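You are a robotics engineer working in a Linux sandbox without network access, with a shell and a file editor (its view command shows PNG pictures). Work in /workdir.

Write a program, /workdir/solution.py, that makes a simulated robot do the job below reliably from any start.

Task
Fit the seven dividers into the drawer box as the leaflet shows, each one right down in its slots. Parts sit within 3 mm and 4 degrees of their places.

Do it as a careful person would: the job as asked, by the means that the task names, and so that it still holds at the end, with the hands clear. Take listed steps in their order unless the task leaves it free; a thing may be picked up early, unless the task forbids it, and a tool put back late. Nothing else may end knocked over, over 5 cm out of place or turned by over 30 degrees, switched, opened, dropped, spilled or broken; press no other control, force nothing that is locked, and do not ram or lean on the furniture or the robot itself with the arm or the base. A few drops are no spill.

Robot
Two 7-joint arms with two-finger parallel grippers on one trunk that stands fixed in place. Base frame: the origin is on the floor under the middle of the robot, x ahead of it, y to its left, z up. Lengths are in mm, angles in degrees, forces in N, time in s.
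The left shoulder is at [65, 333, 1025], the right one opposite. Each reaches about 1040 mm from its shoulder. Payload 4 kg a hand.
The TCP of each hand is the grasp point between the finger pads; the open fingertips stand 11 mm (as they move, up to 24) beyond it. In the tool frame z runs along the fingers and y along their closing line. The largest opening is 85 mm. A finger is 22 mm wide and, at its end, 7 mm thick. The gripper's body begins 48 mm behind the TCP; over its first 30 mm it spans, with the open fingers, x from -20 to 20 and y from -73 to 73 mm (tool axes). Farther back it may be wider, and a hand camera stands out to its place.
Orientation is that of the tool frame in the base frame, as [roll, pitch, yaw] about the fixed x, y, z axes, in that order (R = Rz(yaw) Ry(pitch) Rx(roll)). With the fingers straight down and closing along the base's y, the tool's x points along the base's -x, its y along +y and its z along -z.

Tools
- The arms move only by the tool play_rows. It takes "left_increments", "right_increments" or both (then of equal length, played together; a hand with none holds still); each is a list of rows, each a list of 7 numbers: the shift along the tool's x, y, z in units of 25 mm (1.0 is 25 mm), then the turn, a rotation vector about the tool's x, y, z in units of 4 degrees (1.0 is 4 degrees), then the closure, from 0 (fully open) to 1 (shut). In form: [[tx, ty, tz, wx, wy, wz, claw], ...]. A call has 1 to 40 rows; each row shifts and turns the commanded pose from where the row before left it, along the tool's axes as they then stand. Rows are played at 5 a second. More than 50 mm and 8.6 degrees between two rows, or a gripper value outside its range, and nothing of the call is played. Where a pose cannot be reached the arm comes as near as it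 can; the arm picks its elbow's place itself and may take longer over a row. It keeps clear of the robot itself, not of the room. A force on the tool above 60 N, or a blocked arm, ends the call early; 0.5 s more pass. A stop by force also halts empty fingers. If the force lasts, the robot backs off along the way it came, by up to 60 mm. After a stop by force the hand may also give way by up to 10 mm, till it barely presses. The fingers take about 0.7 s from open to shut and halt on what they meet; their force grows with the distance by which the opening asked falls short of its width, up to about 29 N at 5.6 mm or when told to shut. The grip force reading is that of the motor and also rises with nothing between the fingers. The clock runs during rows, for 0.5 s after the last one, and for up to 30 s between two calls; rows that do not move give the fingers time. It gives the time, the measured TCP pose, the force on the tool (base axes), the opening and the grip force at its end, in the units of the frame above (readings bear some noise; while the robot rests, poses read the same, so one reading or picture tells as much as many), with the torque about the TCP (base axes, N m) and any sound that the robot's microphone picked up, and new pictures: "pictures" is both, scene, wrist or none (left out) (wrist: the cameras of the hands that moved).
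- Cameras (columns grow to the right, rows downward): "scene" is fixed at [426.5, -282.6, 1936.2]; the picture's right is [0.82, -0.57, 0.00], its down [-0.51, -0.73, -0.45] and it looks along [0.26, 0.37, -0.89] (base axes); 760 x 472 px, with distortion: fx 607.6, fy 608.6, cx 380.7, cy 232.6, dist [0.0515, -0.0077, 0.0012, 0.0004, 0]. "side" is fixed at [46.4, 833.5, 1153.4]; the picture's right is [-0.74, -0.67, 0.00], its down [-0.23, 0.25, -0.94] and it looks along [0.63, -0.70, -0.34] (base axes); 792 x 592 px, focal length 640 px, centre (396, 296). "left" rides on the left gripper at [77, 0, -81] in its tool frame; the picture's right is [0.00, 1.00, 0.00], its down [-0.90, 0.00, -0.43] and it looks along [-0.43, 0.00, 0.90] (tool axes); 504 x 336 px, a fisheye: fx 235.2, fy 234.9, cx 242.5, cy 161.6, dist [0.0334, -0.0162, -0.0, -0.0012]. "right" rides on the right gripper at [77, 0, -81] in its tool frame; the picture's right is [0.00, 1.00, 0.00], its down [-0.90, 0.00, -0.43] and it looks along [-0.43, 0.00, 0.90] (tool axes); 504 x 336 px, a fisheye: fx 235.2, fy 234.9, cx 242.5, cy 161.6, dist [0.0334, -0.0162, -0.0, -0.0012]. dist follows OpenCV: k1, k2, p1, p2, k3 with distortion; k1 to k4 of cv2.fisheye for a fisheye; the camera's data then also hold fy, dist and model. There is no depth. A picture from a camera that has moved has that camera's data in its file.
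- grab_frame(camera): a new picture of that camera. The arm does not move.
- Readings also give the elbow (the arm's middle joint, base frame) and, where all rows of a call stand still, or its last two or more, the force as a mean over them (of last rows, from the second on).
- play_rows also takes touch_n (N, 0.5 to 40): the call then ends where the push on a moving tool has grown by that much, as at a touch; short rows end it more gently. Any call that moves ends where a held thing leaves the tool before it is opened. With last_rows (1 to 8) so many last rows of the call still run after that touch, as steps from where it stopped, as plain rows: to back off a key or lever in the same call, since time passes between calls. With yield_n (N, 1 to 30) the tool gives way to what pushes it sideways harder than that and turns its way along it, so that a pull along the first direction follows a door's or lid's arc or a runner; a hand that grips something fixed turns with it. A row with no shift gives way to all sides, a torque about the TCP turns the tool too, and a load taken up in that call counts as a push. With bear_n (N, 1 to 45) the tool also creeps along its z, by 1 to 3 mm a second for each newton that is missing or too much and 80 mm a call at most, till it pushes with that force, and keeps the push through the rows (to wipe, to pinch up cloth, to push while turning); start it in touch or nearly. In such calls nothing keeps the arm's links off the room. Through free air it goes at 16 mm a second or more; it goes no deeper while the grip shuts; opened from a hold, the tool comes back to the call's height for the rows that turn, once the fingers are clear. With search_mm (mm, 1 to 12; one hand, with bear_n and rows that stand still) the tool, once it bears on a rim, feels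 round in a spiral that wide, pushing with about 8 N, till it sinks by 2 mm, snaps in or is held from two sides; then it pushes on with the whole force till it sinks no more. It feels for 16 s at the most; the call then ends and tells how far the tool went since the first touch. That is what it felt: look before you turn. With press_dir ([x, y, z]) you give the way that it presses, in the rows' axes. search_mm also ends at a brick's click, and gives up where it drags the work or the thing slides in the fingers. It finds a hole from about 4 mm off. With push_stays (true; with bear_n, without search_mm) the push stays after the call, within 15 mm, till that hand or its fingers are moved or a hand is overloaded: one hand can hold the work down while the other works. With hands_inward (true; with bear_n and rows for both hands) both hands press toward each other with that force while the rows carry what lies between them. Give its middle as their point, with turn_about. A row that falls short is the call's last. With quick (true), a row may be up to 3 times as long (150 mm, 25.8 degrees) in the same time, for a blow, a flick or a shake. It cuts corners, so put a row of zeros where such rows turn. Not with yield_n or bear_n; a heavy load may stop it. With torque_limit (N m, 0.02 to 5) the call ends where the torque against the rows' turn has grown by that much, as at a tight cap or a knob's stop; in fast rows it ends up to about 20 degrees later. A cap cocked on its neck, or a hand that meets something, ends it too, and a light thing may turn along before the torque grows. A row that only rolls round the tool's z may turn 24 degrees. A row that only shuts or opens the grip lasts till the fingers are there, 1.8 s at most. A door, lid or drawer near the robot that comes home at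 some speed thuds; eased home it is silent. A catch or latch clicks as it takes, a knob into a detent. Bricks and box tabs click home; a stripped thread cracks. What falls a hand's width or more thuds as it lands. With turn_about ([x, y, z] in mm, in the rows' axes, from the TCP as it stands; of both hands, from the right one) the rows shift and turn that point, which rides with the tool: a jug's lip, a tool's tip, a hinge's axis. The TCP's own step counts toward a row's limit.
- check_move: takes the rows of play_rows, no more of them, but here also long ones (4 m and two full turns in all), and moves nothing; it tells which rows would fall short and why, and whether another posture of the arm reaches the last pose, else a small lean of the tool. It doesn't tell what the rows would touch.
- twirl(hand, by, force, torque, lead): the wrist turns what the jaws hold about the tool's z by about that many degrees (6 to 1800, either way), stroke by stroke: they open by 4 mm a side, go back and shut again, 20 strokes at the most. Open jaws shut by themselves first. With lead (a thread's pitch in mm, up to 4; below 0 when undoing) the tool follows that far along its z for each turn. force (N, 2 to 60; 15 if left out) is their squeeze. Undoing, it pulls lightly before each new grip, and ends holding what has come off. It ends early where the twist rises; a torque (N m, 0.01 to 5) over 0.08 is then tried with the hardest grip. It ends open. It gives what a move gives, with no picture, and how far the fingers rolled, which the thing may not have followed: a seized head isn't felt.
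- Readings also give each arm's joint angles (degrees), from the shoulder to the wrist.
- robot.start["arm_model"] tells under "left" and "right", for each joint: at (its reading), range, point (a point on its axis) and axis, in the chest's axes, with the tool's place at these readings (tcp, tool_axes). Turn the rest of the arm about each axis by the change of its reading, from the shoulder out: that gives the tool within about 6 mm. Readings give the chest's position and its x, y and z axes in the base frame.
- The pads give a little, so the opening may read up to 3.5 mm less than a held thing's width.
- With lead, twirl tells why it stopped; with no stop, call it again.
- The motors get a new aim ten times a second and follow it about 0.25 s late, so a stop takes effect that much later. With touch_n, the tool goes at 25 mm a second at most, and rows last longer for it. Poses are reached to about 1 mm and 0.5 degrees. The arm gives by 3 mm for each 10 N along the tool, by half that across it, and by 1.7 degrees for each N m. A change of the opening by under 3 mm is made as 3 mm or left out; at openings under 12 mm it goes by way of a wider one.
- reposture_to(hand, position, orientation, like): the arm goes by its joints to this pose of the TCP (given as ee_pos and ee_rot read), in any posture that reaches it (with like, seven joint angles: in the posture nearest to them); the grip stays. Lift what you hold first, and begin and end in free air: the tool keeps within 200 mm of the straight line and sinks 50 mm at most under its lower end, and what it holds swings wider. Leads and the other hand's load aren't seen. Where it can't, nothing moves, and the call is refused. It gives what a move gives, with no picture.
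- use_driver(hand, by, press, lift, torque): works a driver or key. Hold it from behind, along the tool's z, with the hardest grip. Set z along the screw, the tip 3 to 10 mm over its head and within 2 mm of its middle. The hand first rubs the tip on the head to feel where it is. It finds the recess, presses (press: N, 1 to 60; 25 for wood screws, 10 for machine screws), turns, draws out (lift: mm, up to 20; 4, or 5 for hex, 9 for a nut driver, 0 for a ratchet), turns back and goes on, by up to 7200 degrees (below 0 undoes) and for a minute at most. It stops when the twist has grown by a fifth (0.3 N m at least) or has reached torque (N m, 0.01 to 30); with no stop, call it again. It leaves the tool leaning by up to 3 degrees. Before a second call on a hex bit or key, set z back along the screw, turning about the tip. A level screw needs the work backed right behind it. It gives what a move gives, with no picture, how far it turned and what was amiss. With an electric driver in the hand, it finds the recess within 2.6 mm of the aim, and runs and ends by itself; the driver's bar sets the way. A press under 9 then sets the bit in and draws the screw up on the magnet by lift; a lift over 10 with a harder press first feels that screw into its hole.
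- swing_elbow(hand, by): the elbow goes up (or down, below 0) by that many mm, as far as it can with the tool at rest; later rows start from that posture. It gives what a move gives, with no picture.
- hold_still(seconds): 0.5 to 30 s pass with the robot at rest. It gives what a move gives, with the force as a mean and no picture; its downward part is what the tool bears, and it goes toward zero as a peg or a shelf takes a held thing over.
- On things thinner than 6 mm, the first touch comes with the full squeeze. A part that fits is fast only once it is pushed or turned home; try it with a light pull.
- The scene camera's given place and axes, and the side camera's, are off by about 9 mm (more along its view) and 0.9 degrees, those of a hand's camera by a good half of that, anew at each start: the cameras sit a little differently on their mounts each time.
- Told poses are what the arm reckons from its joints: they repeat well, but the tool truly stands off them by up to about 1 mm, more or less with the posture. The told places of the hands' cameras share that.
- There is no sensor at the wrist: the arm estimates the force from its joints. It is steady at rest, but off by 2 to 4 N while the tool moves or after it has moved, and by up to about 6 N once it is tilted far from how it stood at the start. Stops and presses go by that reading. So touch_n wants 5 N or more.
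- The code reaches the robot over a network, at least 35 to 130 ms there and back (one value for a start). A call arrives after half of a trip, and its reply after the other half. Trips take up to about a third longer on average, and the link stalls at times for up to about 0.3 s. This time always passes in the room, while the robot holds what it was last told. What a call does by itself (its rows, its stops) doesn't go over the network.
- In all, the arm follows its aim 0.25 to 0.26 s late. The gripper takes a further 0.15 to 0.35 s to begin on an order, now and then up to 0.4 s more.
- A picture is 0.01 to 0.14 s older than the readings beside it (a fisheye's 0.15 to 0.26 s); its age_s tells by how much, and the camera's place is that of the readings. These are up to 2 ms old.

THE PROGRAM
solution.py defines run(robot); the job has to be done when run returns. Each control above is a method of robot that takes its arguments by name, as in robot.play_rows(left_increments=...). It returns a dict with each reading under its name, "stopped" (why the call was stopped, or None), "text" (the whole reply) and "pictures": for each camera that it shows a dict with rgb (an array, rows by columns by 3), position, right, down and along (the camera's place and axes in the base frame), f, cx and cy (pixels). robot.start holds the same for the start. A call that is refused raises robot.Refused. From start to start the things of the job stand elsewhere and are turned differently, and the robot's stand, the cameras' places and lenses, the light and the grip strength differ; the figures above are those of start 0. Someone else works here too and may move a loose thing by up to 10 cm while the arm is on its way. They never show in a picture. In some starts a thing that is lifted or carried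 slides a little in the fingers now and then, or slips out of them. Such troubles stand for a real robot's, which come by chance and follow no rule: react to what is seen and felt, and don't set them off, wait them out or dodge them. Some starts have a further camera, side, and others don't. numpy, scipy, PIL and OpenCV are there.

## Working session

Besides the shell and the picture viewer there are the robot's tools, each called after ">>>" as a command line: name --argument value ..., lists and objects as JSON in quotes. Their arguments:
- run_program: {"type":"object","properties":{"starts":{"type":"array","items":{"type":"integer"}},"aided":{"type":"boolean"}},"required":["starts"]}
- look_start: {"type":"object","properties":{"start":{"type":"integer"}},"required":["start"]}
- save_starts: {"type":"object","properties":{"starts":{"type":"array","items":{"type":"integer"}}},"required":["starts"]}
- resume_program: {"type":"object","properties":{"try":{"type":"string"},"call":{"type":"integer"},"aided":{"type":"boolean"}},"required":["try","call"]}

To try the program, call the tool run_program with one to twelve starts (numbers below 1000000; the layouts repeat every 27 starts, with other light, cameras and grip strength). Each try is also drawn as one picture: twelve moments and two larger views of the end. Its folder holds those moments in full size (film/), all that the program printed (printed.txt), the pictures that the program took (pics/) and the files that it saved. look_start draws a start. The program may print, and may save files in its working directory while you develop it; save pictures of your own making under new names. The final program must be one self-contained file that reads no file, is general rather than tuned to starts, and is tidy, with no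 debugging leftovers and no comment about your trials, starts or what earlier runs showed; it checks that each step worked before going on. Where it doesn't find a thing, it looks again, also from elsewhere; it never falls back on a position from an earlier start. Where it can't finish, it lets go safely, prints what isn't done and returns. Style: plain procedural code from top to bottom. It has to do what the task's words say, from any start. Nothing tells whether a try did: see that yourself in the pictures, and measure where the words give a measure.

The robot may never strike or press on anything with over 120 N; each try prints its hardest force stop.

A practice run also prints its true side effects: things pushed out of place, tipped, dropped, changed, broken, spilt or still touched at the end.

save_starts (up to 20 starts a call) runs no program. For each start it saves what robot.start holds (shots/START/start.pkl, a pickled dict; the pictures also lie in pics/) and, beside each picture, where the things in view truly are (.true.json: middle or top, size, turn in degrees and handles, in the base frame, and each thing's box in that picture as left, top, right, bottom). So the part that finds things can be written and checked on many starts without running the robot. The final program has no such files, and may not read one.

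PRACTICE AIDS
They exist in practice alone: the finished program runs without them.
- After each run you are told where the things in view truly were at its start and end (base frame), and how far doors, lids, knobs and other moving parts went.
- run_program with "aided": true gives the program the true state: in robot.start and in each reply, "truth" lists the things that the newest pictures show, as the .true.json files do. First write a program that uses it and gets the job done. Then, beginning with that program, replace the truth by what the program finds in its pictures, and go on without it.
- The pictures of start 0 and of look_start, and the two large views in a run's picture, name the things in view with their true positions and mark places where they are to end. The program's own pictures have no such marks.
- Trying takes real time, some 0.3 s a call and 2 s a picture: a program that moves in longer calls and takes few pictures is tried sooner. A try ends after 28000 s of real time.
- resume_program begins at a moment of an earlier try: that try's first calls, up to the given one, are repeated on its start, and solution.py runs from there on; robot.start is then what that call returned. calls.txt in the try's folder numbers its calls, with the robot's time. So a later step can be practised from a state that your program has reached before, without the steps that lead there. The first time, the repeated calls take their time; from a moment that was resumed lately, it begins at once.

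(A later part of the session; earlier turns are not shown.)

View /workdir/v/sc0.png

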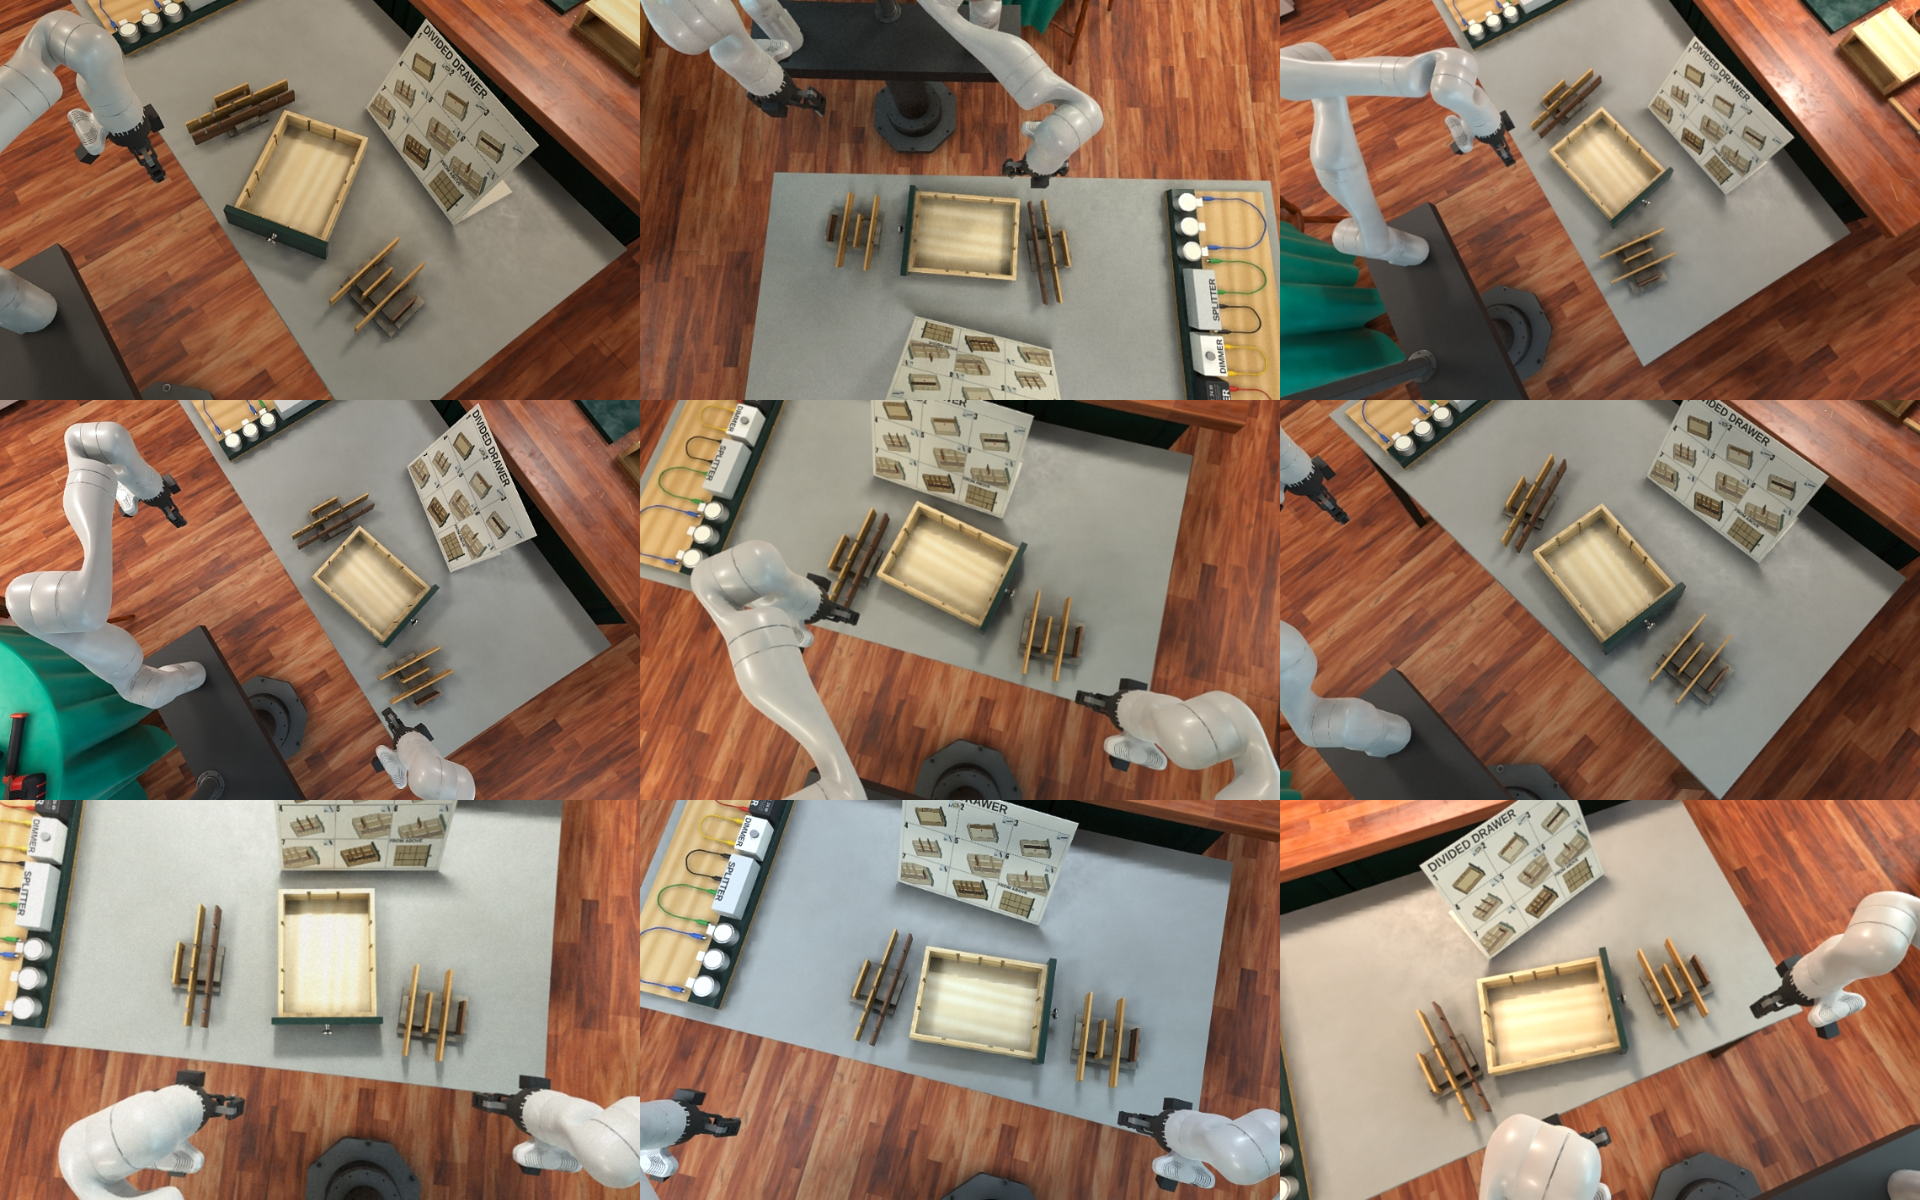

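View /workdir/v/sc1.png

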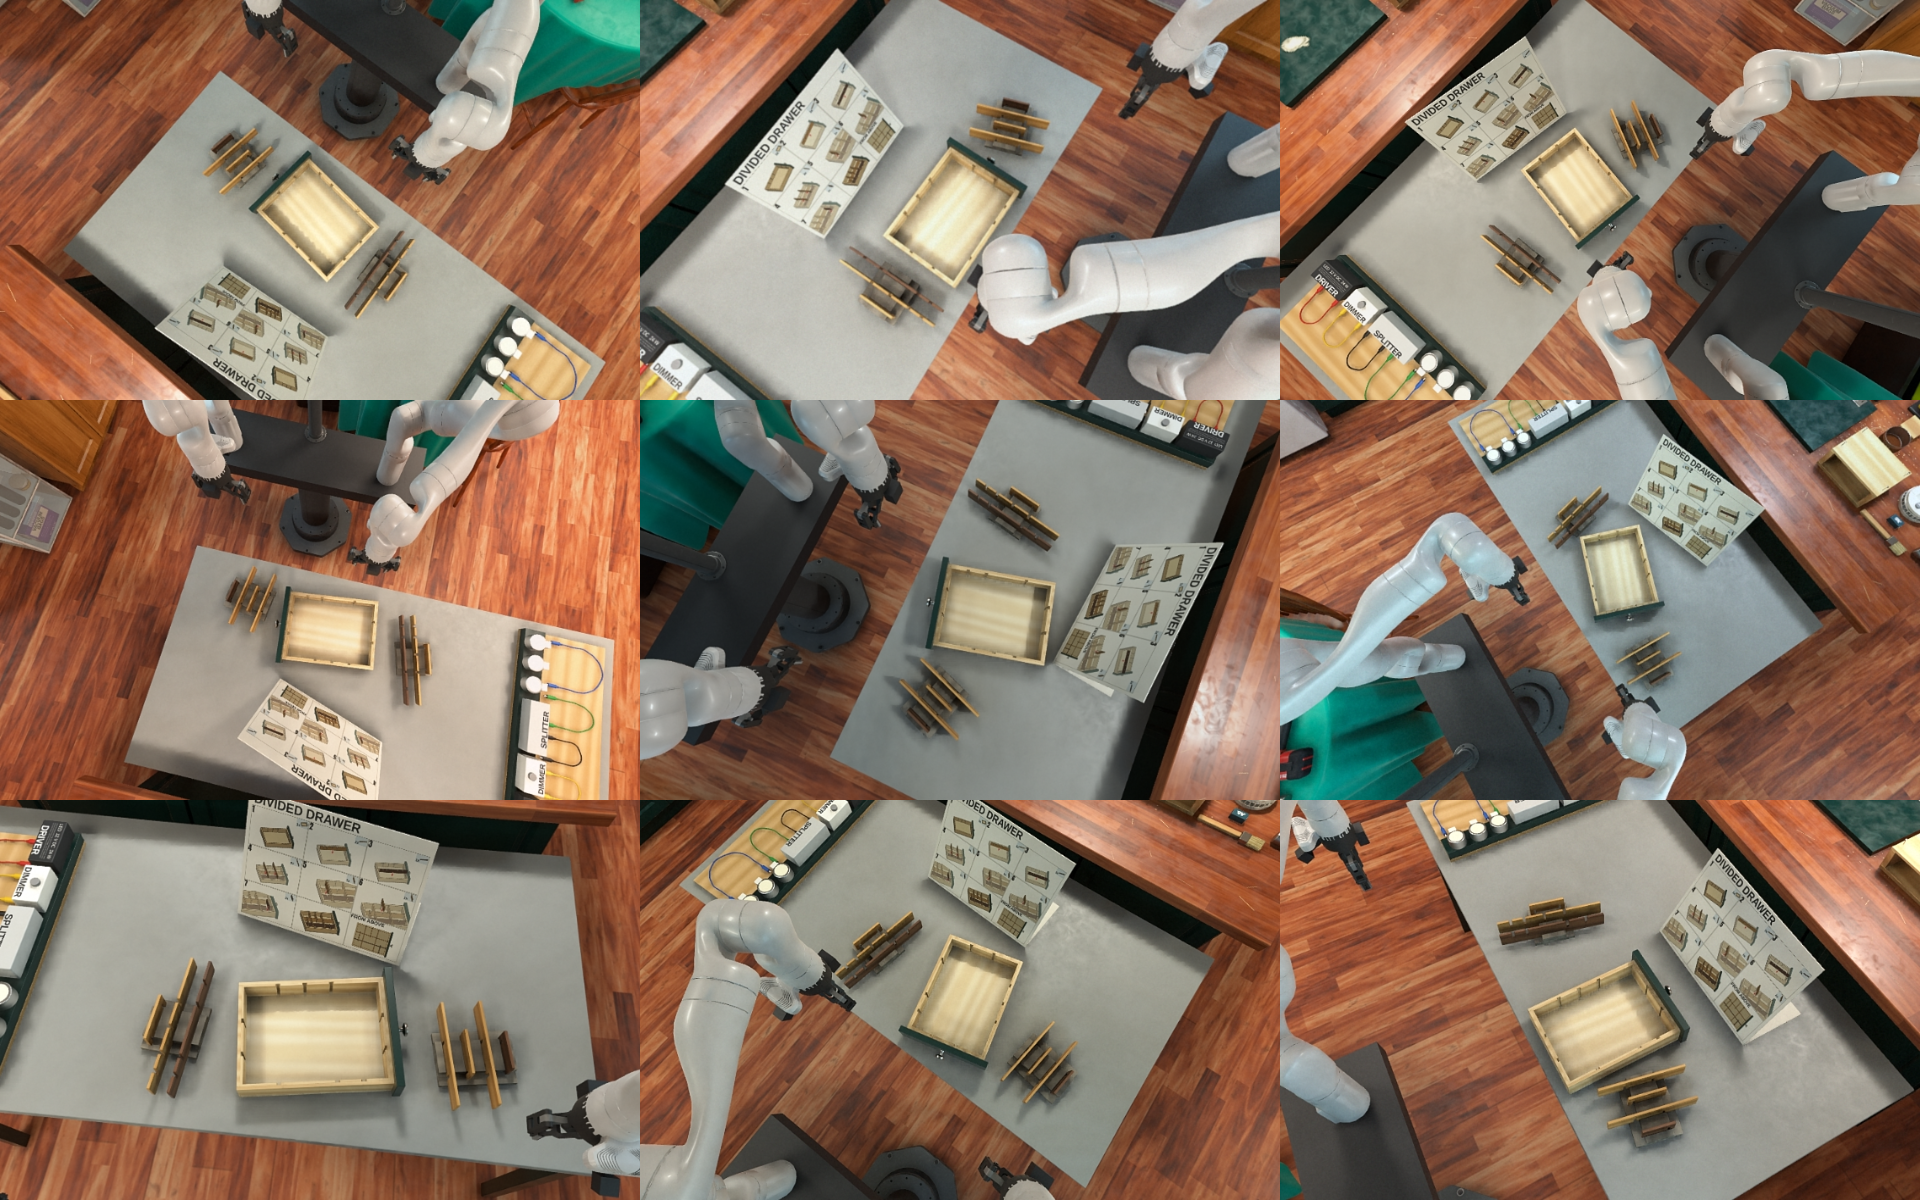

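View /workdir/v/sc2.png

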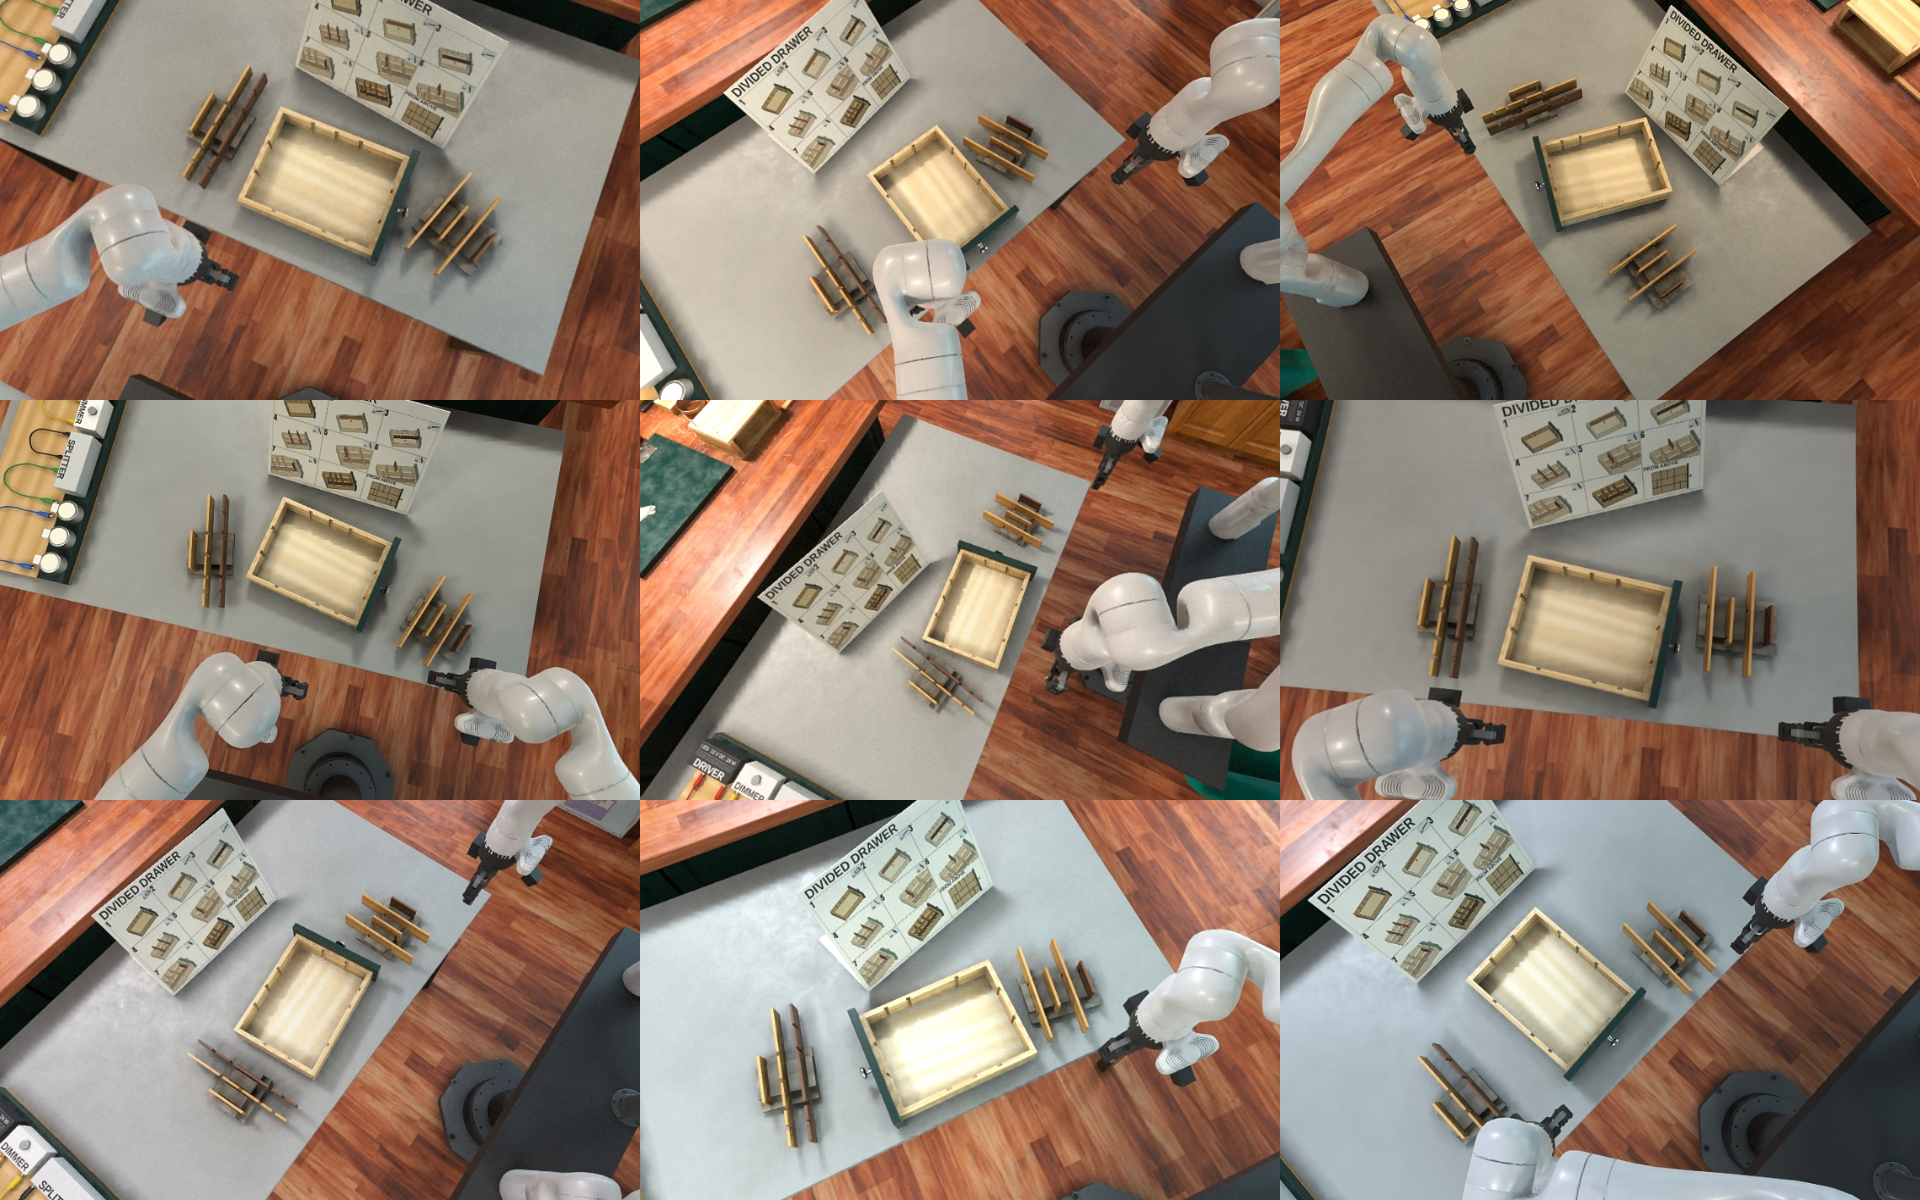

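```bash
cd /workdir; cat > lib.py <<'E'
import numpy as np, cv2
from scipy.spatial.transform import Rotation as Rot
def rpy(a): return Rot.from_euler('xyz',a,degrees=True).as_matrix()
def camR(c): return np.array([c['right'],c['down'],c['along']],float)
def project(c,P):
    P=np.atleast_2d(np.asarray(P,float))
    q=(P-np.asarray(c['position']))@camR(c).T
    fy=c.get('fy',c['f']); d=c.get('dist'); m=c.get('model')
    if m=='fisheye':
        r=np.hypot(q[:,0],q[:,1])+1e-9; t=np.arctan2(r,q[:,2])
        td=t*(1+d[0]*t**2+d[1]*t**4+d[2]*t**6+d[3]*t**8)
        x,y=q[:,0]/r*td,q[:,1]/r*td
    else:
        x,y=q[:,0]/q[:,2],q[:,1]/q[:,2]
        if d is not None:
            r2=x*x+y*y; k=1+d[0]*r2+d[1]*r2**2+d[4]*r2**3
            x,y=x*k+2*d[2]*x*y+d[3]*(r2+2*x*x),y*k+d[2]*(r2+2*y*y)+2*d[3]*x*y
    return np.stack([c['f']*x+c['cx'],fy*y+c['cy']],1)
def rays(c,uv):
    uv=np.atleast_2d(np.asarray(uv,float))
    K=np.array([[c['f'],0,c['cx']],[0,c.get('fy',c['f']),c['cy']],[0,0,1]])
    if c.get('model')=='fisheye':
        n=cv2.fisheye.undistortPoints(uv[:,None],K,np.array(c['dist'],float))[:,0]
    else:
        n=cv2.undistortPoints(uv[:,None],K,np.array(c.get('dist',np.zeros(5)),float))[:,0]
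    return np.c_[n,np.ones(len(n))]@camR(c)
def onplane(c,uv,z):
    r=rays(c,uv); p=np.asarray(c['position'],float)
    return p+r*((z-p[2])/r[:,2])[:,None]
def rectify(c,img,o,ex,ey,w,h,res):
    u,v=np.meshgrid(np.arange(int(w/res))*res,np.arange(int(h/res))*res)
    P=np.asarray(o,float)+u.reshape(-1,1)*np.asarray(ex,float)+v.reshape(-1,1)*np.asarray(ey,float)
    uv=project(c,P).reshape(u.shape+(2,)).astype(np.float32)
    return cv2.remap(img,uv[...,0],uv[...,1],cv2.INTER_CUBIC)
E
python3 -c "
from lib import *
import pickle
s=pickle.load(open('shots/0/start.pkl','rb'))
c=s['pictures']['scene']; d=s['pictures']['side']
print(onplane(c,[[433,140],[539,265]],720))
def tri(a,b):
    ra=rays(c,a)[0]; rb=rays(d,b)[0]
    t=np.linalg.lstsq(np.c_[ra,-rb],d['position']-c['position'],rcond=None)[0]
    return c['position']+ra*t[0], d['position']+rb*t[1]
print(tri([503,22],[96,169])); print(tri([639,172],[295,153]))
"

```

```text
[[1023.41242241  354.80369504  720.        ]
 [1013.99586001  -40.00802578  720.        ]]
(array([1186.3295876 ,  365.07440859,  994.68458424]), array([1182.23450838,  358.12647995,  986.60021537]))
(array([1160.97940941,  -55.26419436,  981.6744786 ]), array([1156.75794534,  -59.66545407,  977.37795403]))
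```

```bash
cd /workdir; cat > solution.py <<'E'
import numpy as np
from scipy.spatial.transform import Rotation as Rot
def rpy(a): return Rot.from_euler('xyz',a,degrees=True).as_matrix()
def Ry(a): return Rot.from_euler('y',a,degrees=True).as_matrix()
def Rz(a): return Rot.from_euler('z',a,degrees=True).as_matrix()
D=rpy([180,0,180])
def run(robot):
    S=[robot.start]
    def go(h,p,R,claw=0.0,pic=None):
        p0=np.array(S[0][h+'_ee_pos']); R0=rpy(S[0][h+'_ee_rot'])
        p=np.array(p,float)
        rv=Rot.from_matrix(R0.T@R).as_rotvec(degrees=True)
        n=int(max(np.linalg.norm(p-p0)/30,np.linalg.norm(rv)/6))+1
        rows=[]
        for i in range(n):
            Ri=R0@Rot.from_rotvec(rv*i/n,degrees=True).as_matrix()
            rows.append([*(Ri.T@(p-p0)/n/25),*(rv/n/4),claw])
        rows+=[[0]*6+[claw]]*2
        kw={h+'_increments':[[float(x) for x in r] for r in rows]}
        if pic: kw['pictures']=pic
        S[0]=robot.play_rows(**kw)
        print(h,p.round(),S[0][h+'_ee_pos'],S[0][h+'_ee_rot'],S[0][h+'_joint angles'],S[0]['stopped'])
    print(robot.start.get('truth'))
    go('left',[600,250,1000],D,pic='wrist')
    print(S[0]['text'])
    go('left',[700,250,950],D,pic='wrist')
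    go('left',[760,250,900],Ry(-10)@D,pic='wrist')
    go('left',[700,530,950],D,pic='wrist')
    go('left',[730,530,860],D,pic='wrist')
    go('left',[700,400,880],Rz(90)@D,pic='wrist')
    go('left',[700,470,830],Rz(90)@D,pic='wrist')
    go('left',[650,400,950],Rz(170)@D,pic='wrist')
    go('left',[700,620,850],Rz(265)@D,pic='wrist')
    go('left',[650,400,1000],Rz(180)@D)
    R=Ry(-80)@Rz(180)@D
    go('left',[850,300,1000],R)
    for z,x in ((940,1075),(880,1040)):
        for y in (290,160,30) if z==940 else (30,160,290):
            go('left',[x,y,z],R if z==940 else Ry(-70)@Rz(180)@D,pic='wrist')
    go('left',[850,300,1000],R)
    go('right',[650,-120,950],D,pic='wrist')
    go('right',[730,-100,860],Ry(-10)@D,pic='wrist')
    go('right',[700,-200,850],Rz(90)@D,pic='wrist')
E
```

```text
(no output)
```

>>> run_program --starts '[0]' --aided true

```text
start 0: the program ran to its end; ended at 54 s after 21 calls; force stops 0; side effects: none; picture: runs/003_start0/film.png
truly, at the start (base frame, mm): drawer box middle [741.0, 253.0, 760.0], turned -147.0 degrees; dark long divider middle [730.0, 510.0, 755.0], turned -6.0 degrees; light long divider middle [734.0, 552.0, 755.0], turned -6.0 degrees; cross divider middle [735.0, -33.0, 755.0], turned 8.0 degrees; cross divider middle [747.0, -116.0, 755.0], turned 8.0 degrees; bridge divider middle [738.0, 594.0, 755.0], turned -6.0 degrees; dark short divider middle [753.0, -157.0, 755.0], turned 8.0 degrees; light short divider middle [741.0, -74.0, 755.0], turned 8.0 degrees
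truly, at the end (base frame, mm): drawer box middle [741.0, 253.0, 760.0], turned -147.0 degrees; dark long divider middle [730.0, 510.0, 755.0], turned -6.0 degrees; light long divider middle [734.0, 552.0, 755.0], turned -6.0 degrees; cross divider middle [735.0, -33.0, 755.0], turned 8.0 degrees; cross divider middle [747.0, -116.0, 755.0], turned 8.0 degrees; bridge divider middle [738.0, 594.0, 755.0], turned -6.0 degrees; dark short divider middle [753.0, -157.0, 755.0], turned 8.0 degrees; light short divider middle [741.0, -74.0, 755.0], turned 8.0 degrees; wide divider holder middle [744.0, -95.0, 733.0], turned -82.0 degrees; drawer leaflet middle [1117.0, 143.0, 853.0], turned -95.0 degrees; narrow divider holder middle [734.0, 552.0, 733.0], turned -96.0 degrees
n about the tool's z of: [360.0, -20.0]
chest position: [0.1, -0.0, 1024.7]
chest axes: [[1.0, 0.0, 0.0], [0.0, 1.0, 0.0], [0.0, 0.0, 1.0]]
left [700. 250. 950.] [699.4, 250.5, 949.9] [-180.0, 0.1, 180.0] [24.7, 58.3, 59.5, 44.4, -47.3, 94.0, -167.5] None
left [760. 250. 900.] [760.3, 249.5, 899.4] [179.8, 9.7, 179.8] [25.6, 62.5, 60.1, 47.7, -52.5, 79.6, -165.4] None
left [700. 530. 950.] [698.9, 530.2, 949.6] [-179.7, 0.1, -179.7] [-5.0, 61.8, 56.7, 32.4, -48.4, 98.2, -148.4] None
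left [730. 530. 860.] [729.9, 529.5, 859.8] [179.9, 0.2, 179.7] [-5.4, 70.1, 56.7, 30.0, -51.8, 91.9, -149.6] None
left [700. 400. 880.] [718.9, 481.7, 866.4] [179.9, 0.1, -148.2] [6.1, 78.3, 98.4, 41.6, -88.3, 104.2, -175.2] None
left [700. 470. 830.] [718.9, 481.8, 866.6] [180.0, 0.1, -147.7] [6.0, 78.2, 98.3, 41.5, -88.2, 104.2, -175.7] None
left [650. 400. 950.] [717.4, 481.6, 866.8] [180.0, 0.1, -147.7] [6.3, 78.2, 98.4, 42.2, -88.1, 104.2, -175.3] None
left [700. 620. 850.] [700.1, 620.3, 849.2] [179.7, -0.1, 85.2] [-10.5, 79.1, 95.8, 29.8, -89.6, 102.0, -44.3] None
left [ 650.  400. 1000.] [649.8, 400.4, 1000.8] [180.0, -0.1, 0.0] [19.8, 57.6, 83.3, 55.1, -59.4, 103.0, 36.8] None
left [ 850.  300. 1000.] [849.8, 299.2, 1000.1] [178.8, -79.6, 1.3] [44.3, 76.5, 81.9, 100.0, -162.5, 52.6, 94.7] None
left [1075.  290.  940.] [1074.9, 289.3, 940.9] [-178.8, -80.0, -1.1] [16.2, 86.9, 69.5, 30.8, -148.9, 12.8, 80.3] None
left [1075.  160.  940.] [1074.8, 160.2, 940.2] [179.7, -80.4, 0.4] [16.7, 87.1, 32.5, 13.9, -128.9, -9.2, 94.4] None
left [1075.   30.  940.] [1073.6, 135.4, 940.1] [179.8, -80.3, 0.0] [15.7, 91.2, 21.8, 2.5, -135.7, -15.7, 112.1] None
left [1040.   30.  880.] [1062.4, 107.4, 924.1] [-179.6, -77.6, -0.6] [17.8, 91.8, 24.8, 1.4, -144.8, -19.3, 117.7] None
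left [1040.  160.  880.] [1040.1, 159.4, 880.3] [179.6, -70.0, 0.3] [19.6, 81.0, 26.4, 30.7, -134.5, -5.6, 104.9] None
left [1040.  290.  880.] [1039.9, 290.6, 879.7] [179.6, -70.0, 0.3] [13.2, 78.2, 34.8, 41.2, -136.8, 10.3, 103.5] None
left [ 850.  300. 1000.] [850.5, 299.2, 1000.4] [179.6, -79.7, 0.7] [38.6, 62.1, 61.4, 99.6, -167.6, 47.3, 121.1] None
right [ 650. -120.  950.] [650.2, -120.3, 949.9] [180.0, 0.0, -180.0] [41.3, 58.2, 66.9, 51.1, -51.6, 94.1, -175.3] None
right [ 730. -100.  860.] [729.8, -99.9, 860.3] [179.9, 9.9, -180.0] [41.1, 68.5, 69.6, 49.7, -61.5, 79.5, -175.4] None
right [ 700. -200.  850.] [699.9, -200.1, 850.7] [-179.6, -0.2, -89.8] [30.7, 64.0, 56.6, 52.5, -49.0, 82.4, -78.6] None
```

```bash
cd /workdir; ls runs/003_start0 runs/003_start0/pics; head -c 2500 runs/003_start0/printed.txt | tail -c 1100; grep -A25 '^t:' runs/003_start0/printed.txt | head -30; cat runs/003_start0/calls.txt | cut -c1-150 | head -5; python3 -c "
import cv2,glob,numpy as np
f=sorted(glob.glob('runs/003_start0/pics/*left.png'))
print(f)
ims=[cv2.resize(cv2.imread(x),None,fx=2,fy=2,interpolation=cv2.INTER_CUBIC) for x in f[-6:]]
cv2.imwrite('v/a.png',np.vstack([np.hstack(ims[:2]),np.hstack(ims[4:])]))
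"
```

```text
runs/003_start0:
calls.txt
film
film.png
pics
printed.txt
solution.py

runs/003_start0/pics:
000_left.json
000_left.png
000_right.json
000_right.png
000_scene.json
000_scene.png
000_side.json
000_side.png
001_left.json
001_left.png
002_left.json
002_left.png
003_left.json
003_left.png
005_left.json
005_left.png
006_left.json
006_left.png
007_left.json
007_left.png
009_left.json
009_left.png
010_left.json
010_left.png
011_left.json
011_left.png
016_left.json
016_left.png
017_left.json
017_left.png
018_left.json
018_left.png
020_left.json
020_left.png
021_left.json
021_left.png
022_left.json
022_left.png
025_right.json
025_right.png
027_right.json
027_right.png
028_right.json
028_right.png
orce: [0.22, -1.62, -0.06]
left_wrist_torque: [0.29, -0.05, 0.06]
left_gripper_width: 85.2
left_gripper_force: 0.1
left_joint angles: [38.6, 45.2, 66.1, 68.6, -40.4, 89.3, -160.2]
left_elbow: [302.1, 148.0, 1317.0]
right_ee_pos: [464.8, -579.3, 1038.5]
right_ee_rot: [180.0, 0.0, -180.0]
right_contact_force: [0.0, 0.1, -0.4]
right_mean force: [-0.07, -0.1, -0.34]
right_wrist_torque: [0.01, 0.0, -0.02]
right_gripper_width: 85.2
right_gripper_force: 0.1
right_joint angles: [-8.6, 25.6, 36.8, 79.1, -15.2, 80.3, -134.8]
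right_elbow: [242.1, -363.9, 1403.0]
left joints allow a turn about the tool's z of: [360.0, -20.0]
chest position: [0.1, -0.0, 1024.7]
chest axes: [[1.0, 0.0, 0.0], [0.0, 1.0, 0.0], [0.0, 0.0, 1.0]]
left [700. 250. 950.] [699.4, 250.5, 949.9] [-180.0, 0.1, 180.0] [24.7, 58.3, 59.5, 44.4, -47.3, 94.0, -167.5] None
left [760. 250. 900.] [760.3, 249.5, 899.4] [179.8, 9.7, 179.8] [25.6, 62.5, 60.1, 47.7, -52.5, 79.6, -165.4] None
left [700. 530. 950.] [698.9, 530.2, 949.6] [-179.7, 0.1, -179.7] [-5.0, 61.8, 56.7, 32.4, -48.4, 98.2, -148.4] None
left [730. 530. 860.] [729.9, 5t: 2.4
left_ee_pos: [600.4, 249.9, 1000.2]
left_ee_rot: [-180.0, 0.1, 179.9]
left_contact_force: [0.1, -2.1, 0.5]
left_mean force: [0.22, -1.62, -0.06]
left_wrist_torque: [0.29, -0.05, 0.06]
left_gripper_width: 85.2
left_gripper_force: 0.1
left_joint angles: [38.6, 45.2, 66.1, 68.6, -40.4, 89.3, -160.2]
left_elbow: [302.1, 148.0, 1317.0]
right_ee_pos: [464.8, -579.3, 1038.5]
right_ee_rot: [180.0, 0.0, -180.0]
right_contact_force: [0.0, 0.1, -0.4]
right_mean force: [-0.07, -0.1, -0.34]
right_wrist_torque: [0.01, 0.0, -0.02]
right_gripper_width: 85.2
right_gripper_force: 0.1
right_joint angles: [-8.6, 25.6, 36.8, 79.1, -15.2, 80.3, -134.8]
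right_elbow: [242.1, -363.9, 1403.0]
left joints allow a turn about the tool's z of: [360.0, -20.0]
chest position: [0.1, -0.0, 1024.7]
chest axes: [[1.0, 0.0, 0.0], [0.0, 1.0, 0.0], [0.0, 0.0, 1.0]]
left [700. 250. 950.] [699.4, 250.5, 949.9] [-180.0, 0.1, 180.0] [24.7, 58.3, 59.5, 44.4, -47.3, 94.0, -167.5] None
left [760. 250. 900.] [760.3, 249.5, 899.4] [179.8, 9.7, 179.8] [25.6, 62.5, 60.1, 47.7, -52.5, 79.6, -165.4] None
left [700. 530. 950.] [698.9, 530.2, 949.6] [-179.7, 0.1, -179.7] [-5.0, 61.8, 56.7, 32.4, -48.4, 98.2, -148.4] None
left [730. 530. 860.] [729.9, 529.5, 859.8] [179.9, 0.2, 179.7] [-5.4, 70.1, 56.7, 30.0, -51.8, 91.9, -149.6] None
1 2.4 s play_rows
2 4.2 s play_rows
3 5.8 s play_rows
4 8.8 s play_rows
5 10.6 s play_rows
['runs/003_start0/pics/000_left.png', 'runs/003_start0/pics/001_left.png', 'runs/003_start0/pics/002_left.png', 'runs/003_start0/pics/003_left.png', 'runs/003_start0/pics/005_left.png', 'runs/003_start0/pics/006_left.png', 'runs/003_start0/pics/007_left.png', 'runs/003_start0/pics/009_left.png', 'runs/003_start0/pics/010_left.png', 'runs/003_start0/pics/011_left.png', 'runs/003_start0/pics/016_left.png', 'runs/003_start0/pics/017_left.png', 'runs/003_start0/pics/018_left.png', 'runs/003_start0/pics/020_left.png', 'runs/003_start0/pics/021_left.png', 'runs/003_start0/pics/022_left.png']
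```

View /workdir/v/a.png

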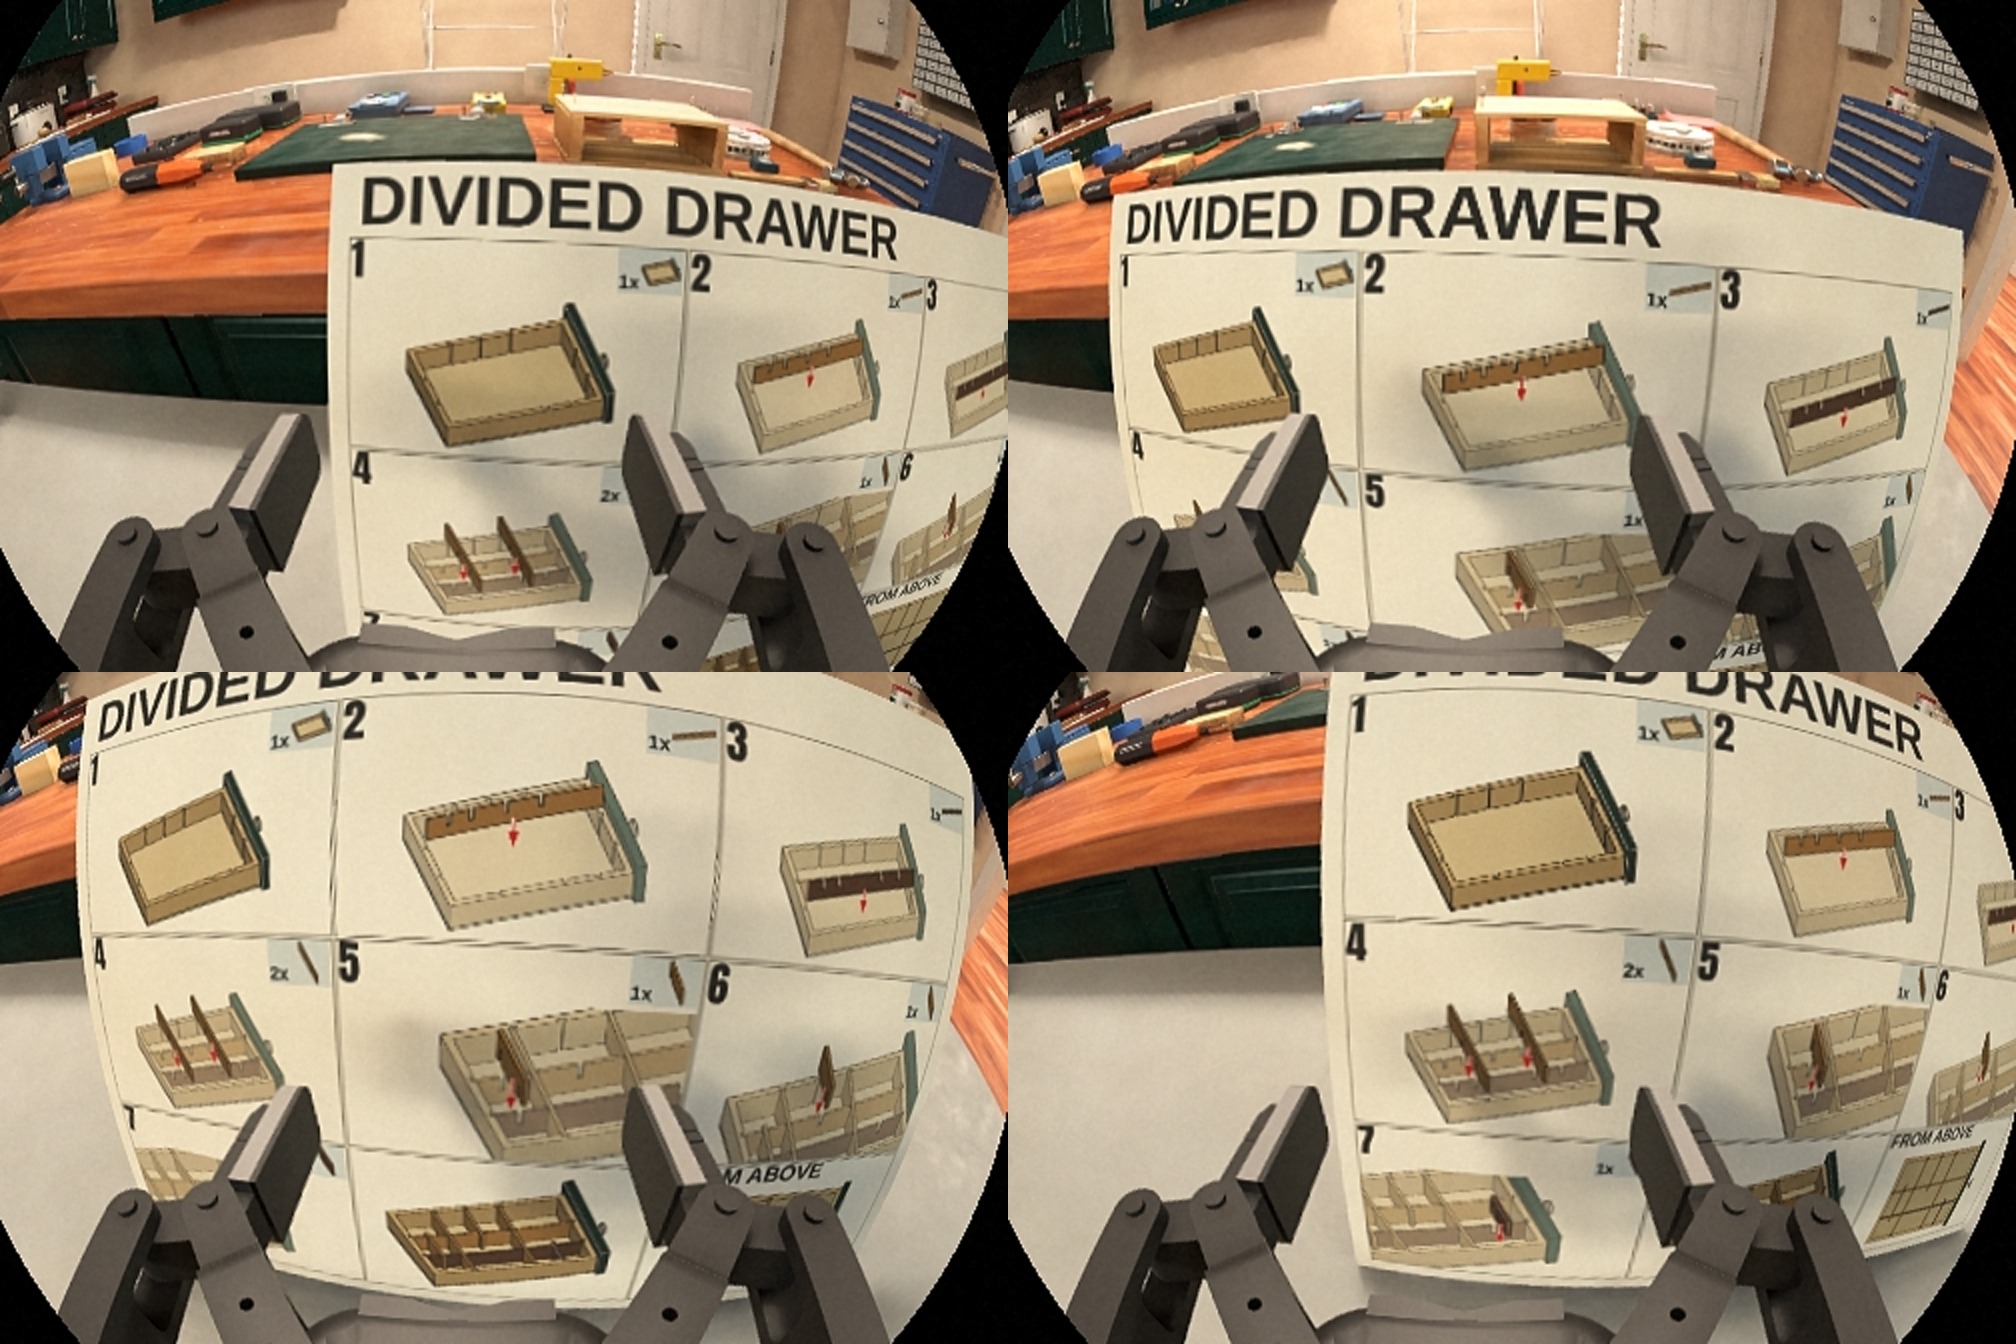

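```bash
cd /workdir; python3 -c "
import cv2,glob,numpy as np
f=['002_left','006_left','010_left','011_left','027_right','028_right']
ims=[cv2.resize(cv2.imread('runs/003_start0/pics/'+x+'.png'),None,fx=1.8,fy=1.8,interpolation=cv2.INTER_CUBIC) for x in f]
cv2.imwrite('v/a.png',np.vstack([np.hstack(ims[:2]),np.hstack(ims[2:4]),np.hstack(ims[4:])]))
"
```

```text
(no output)
```

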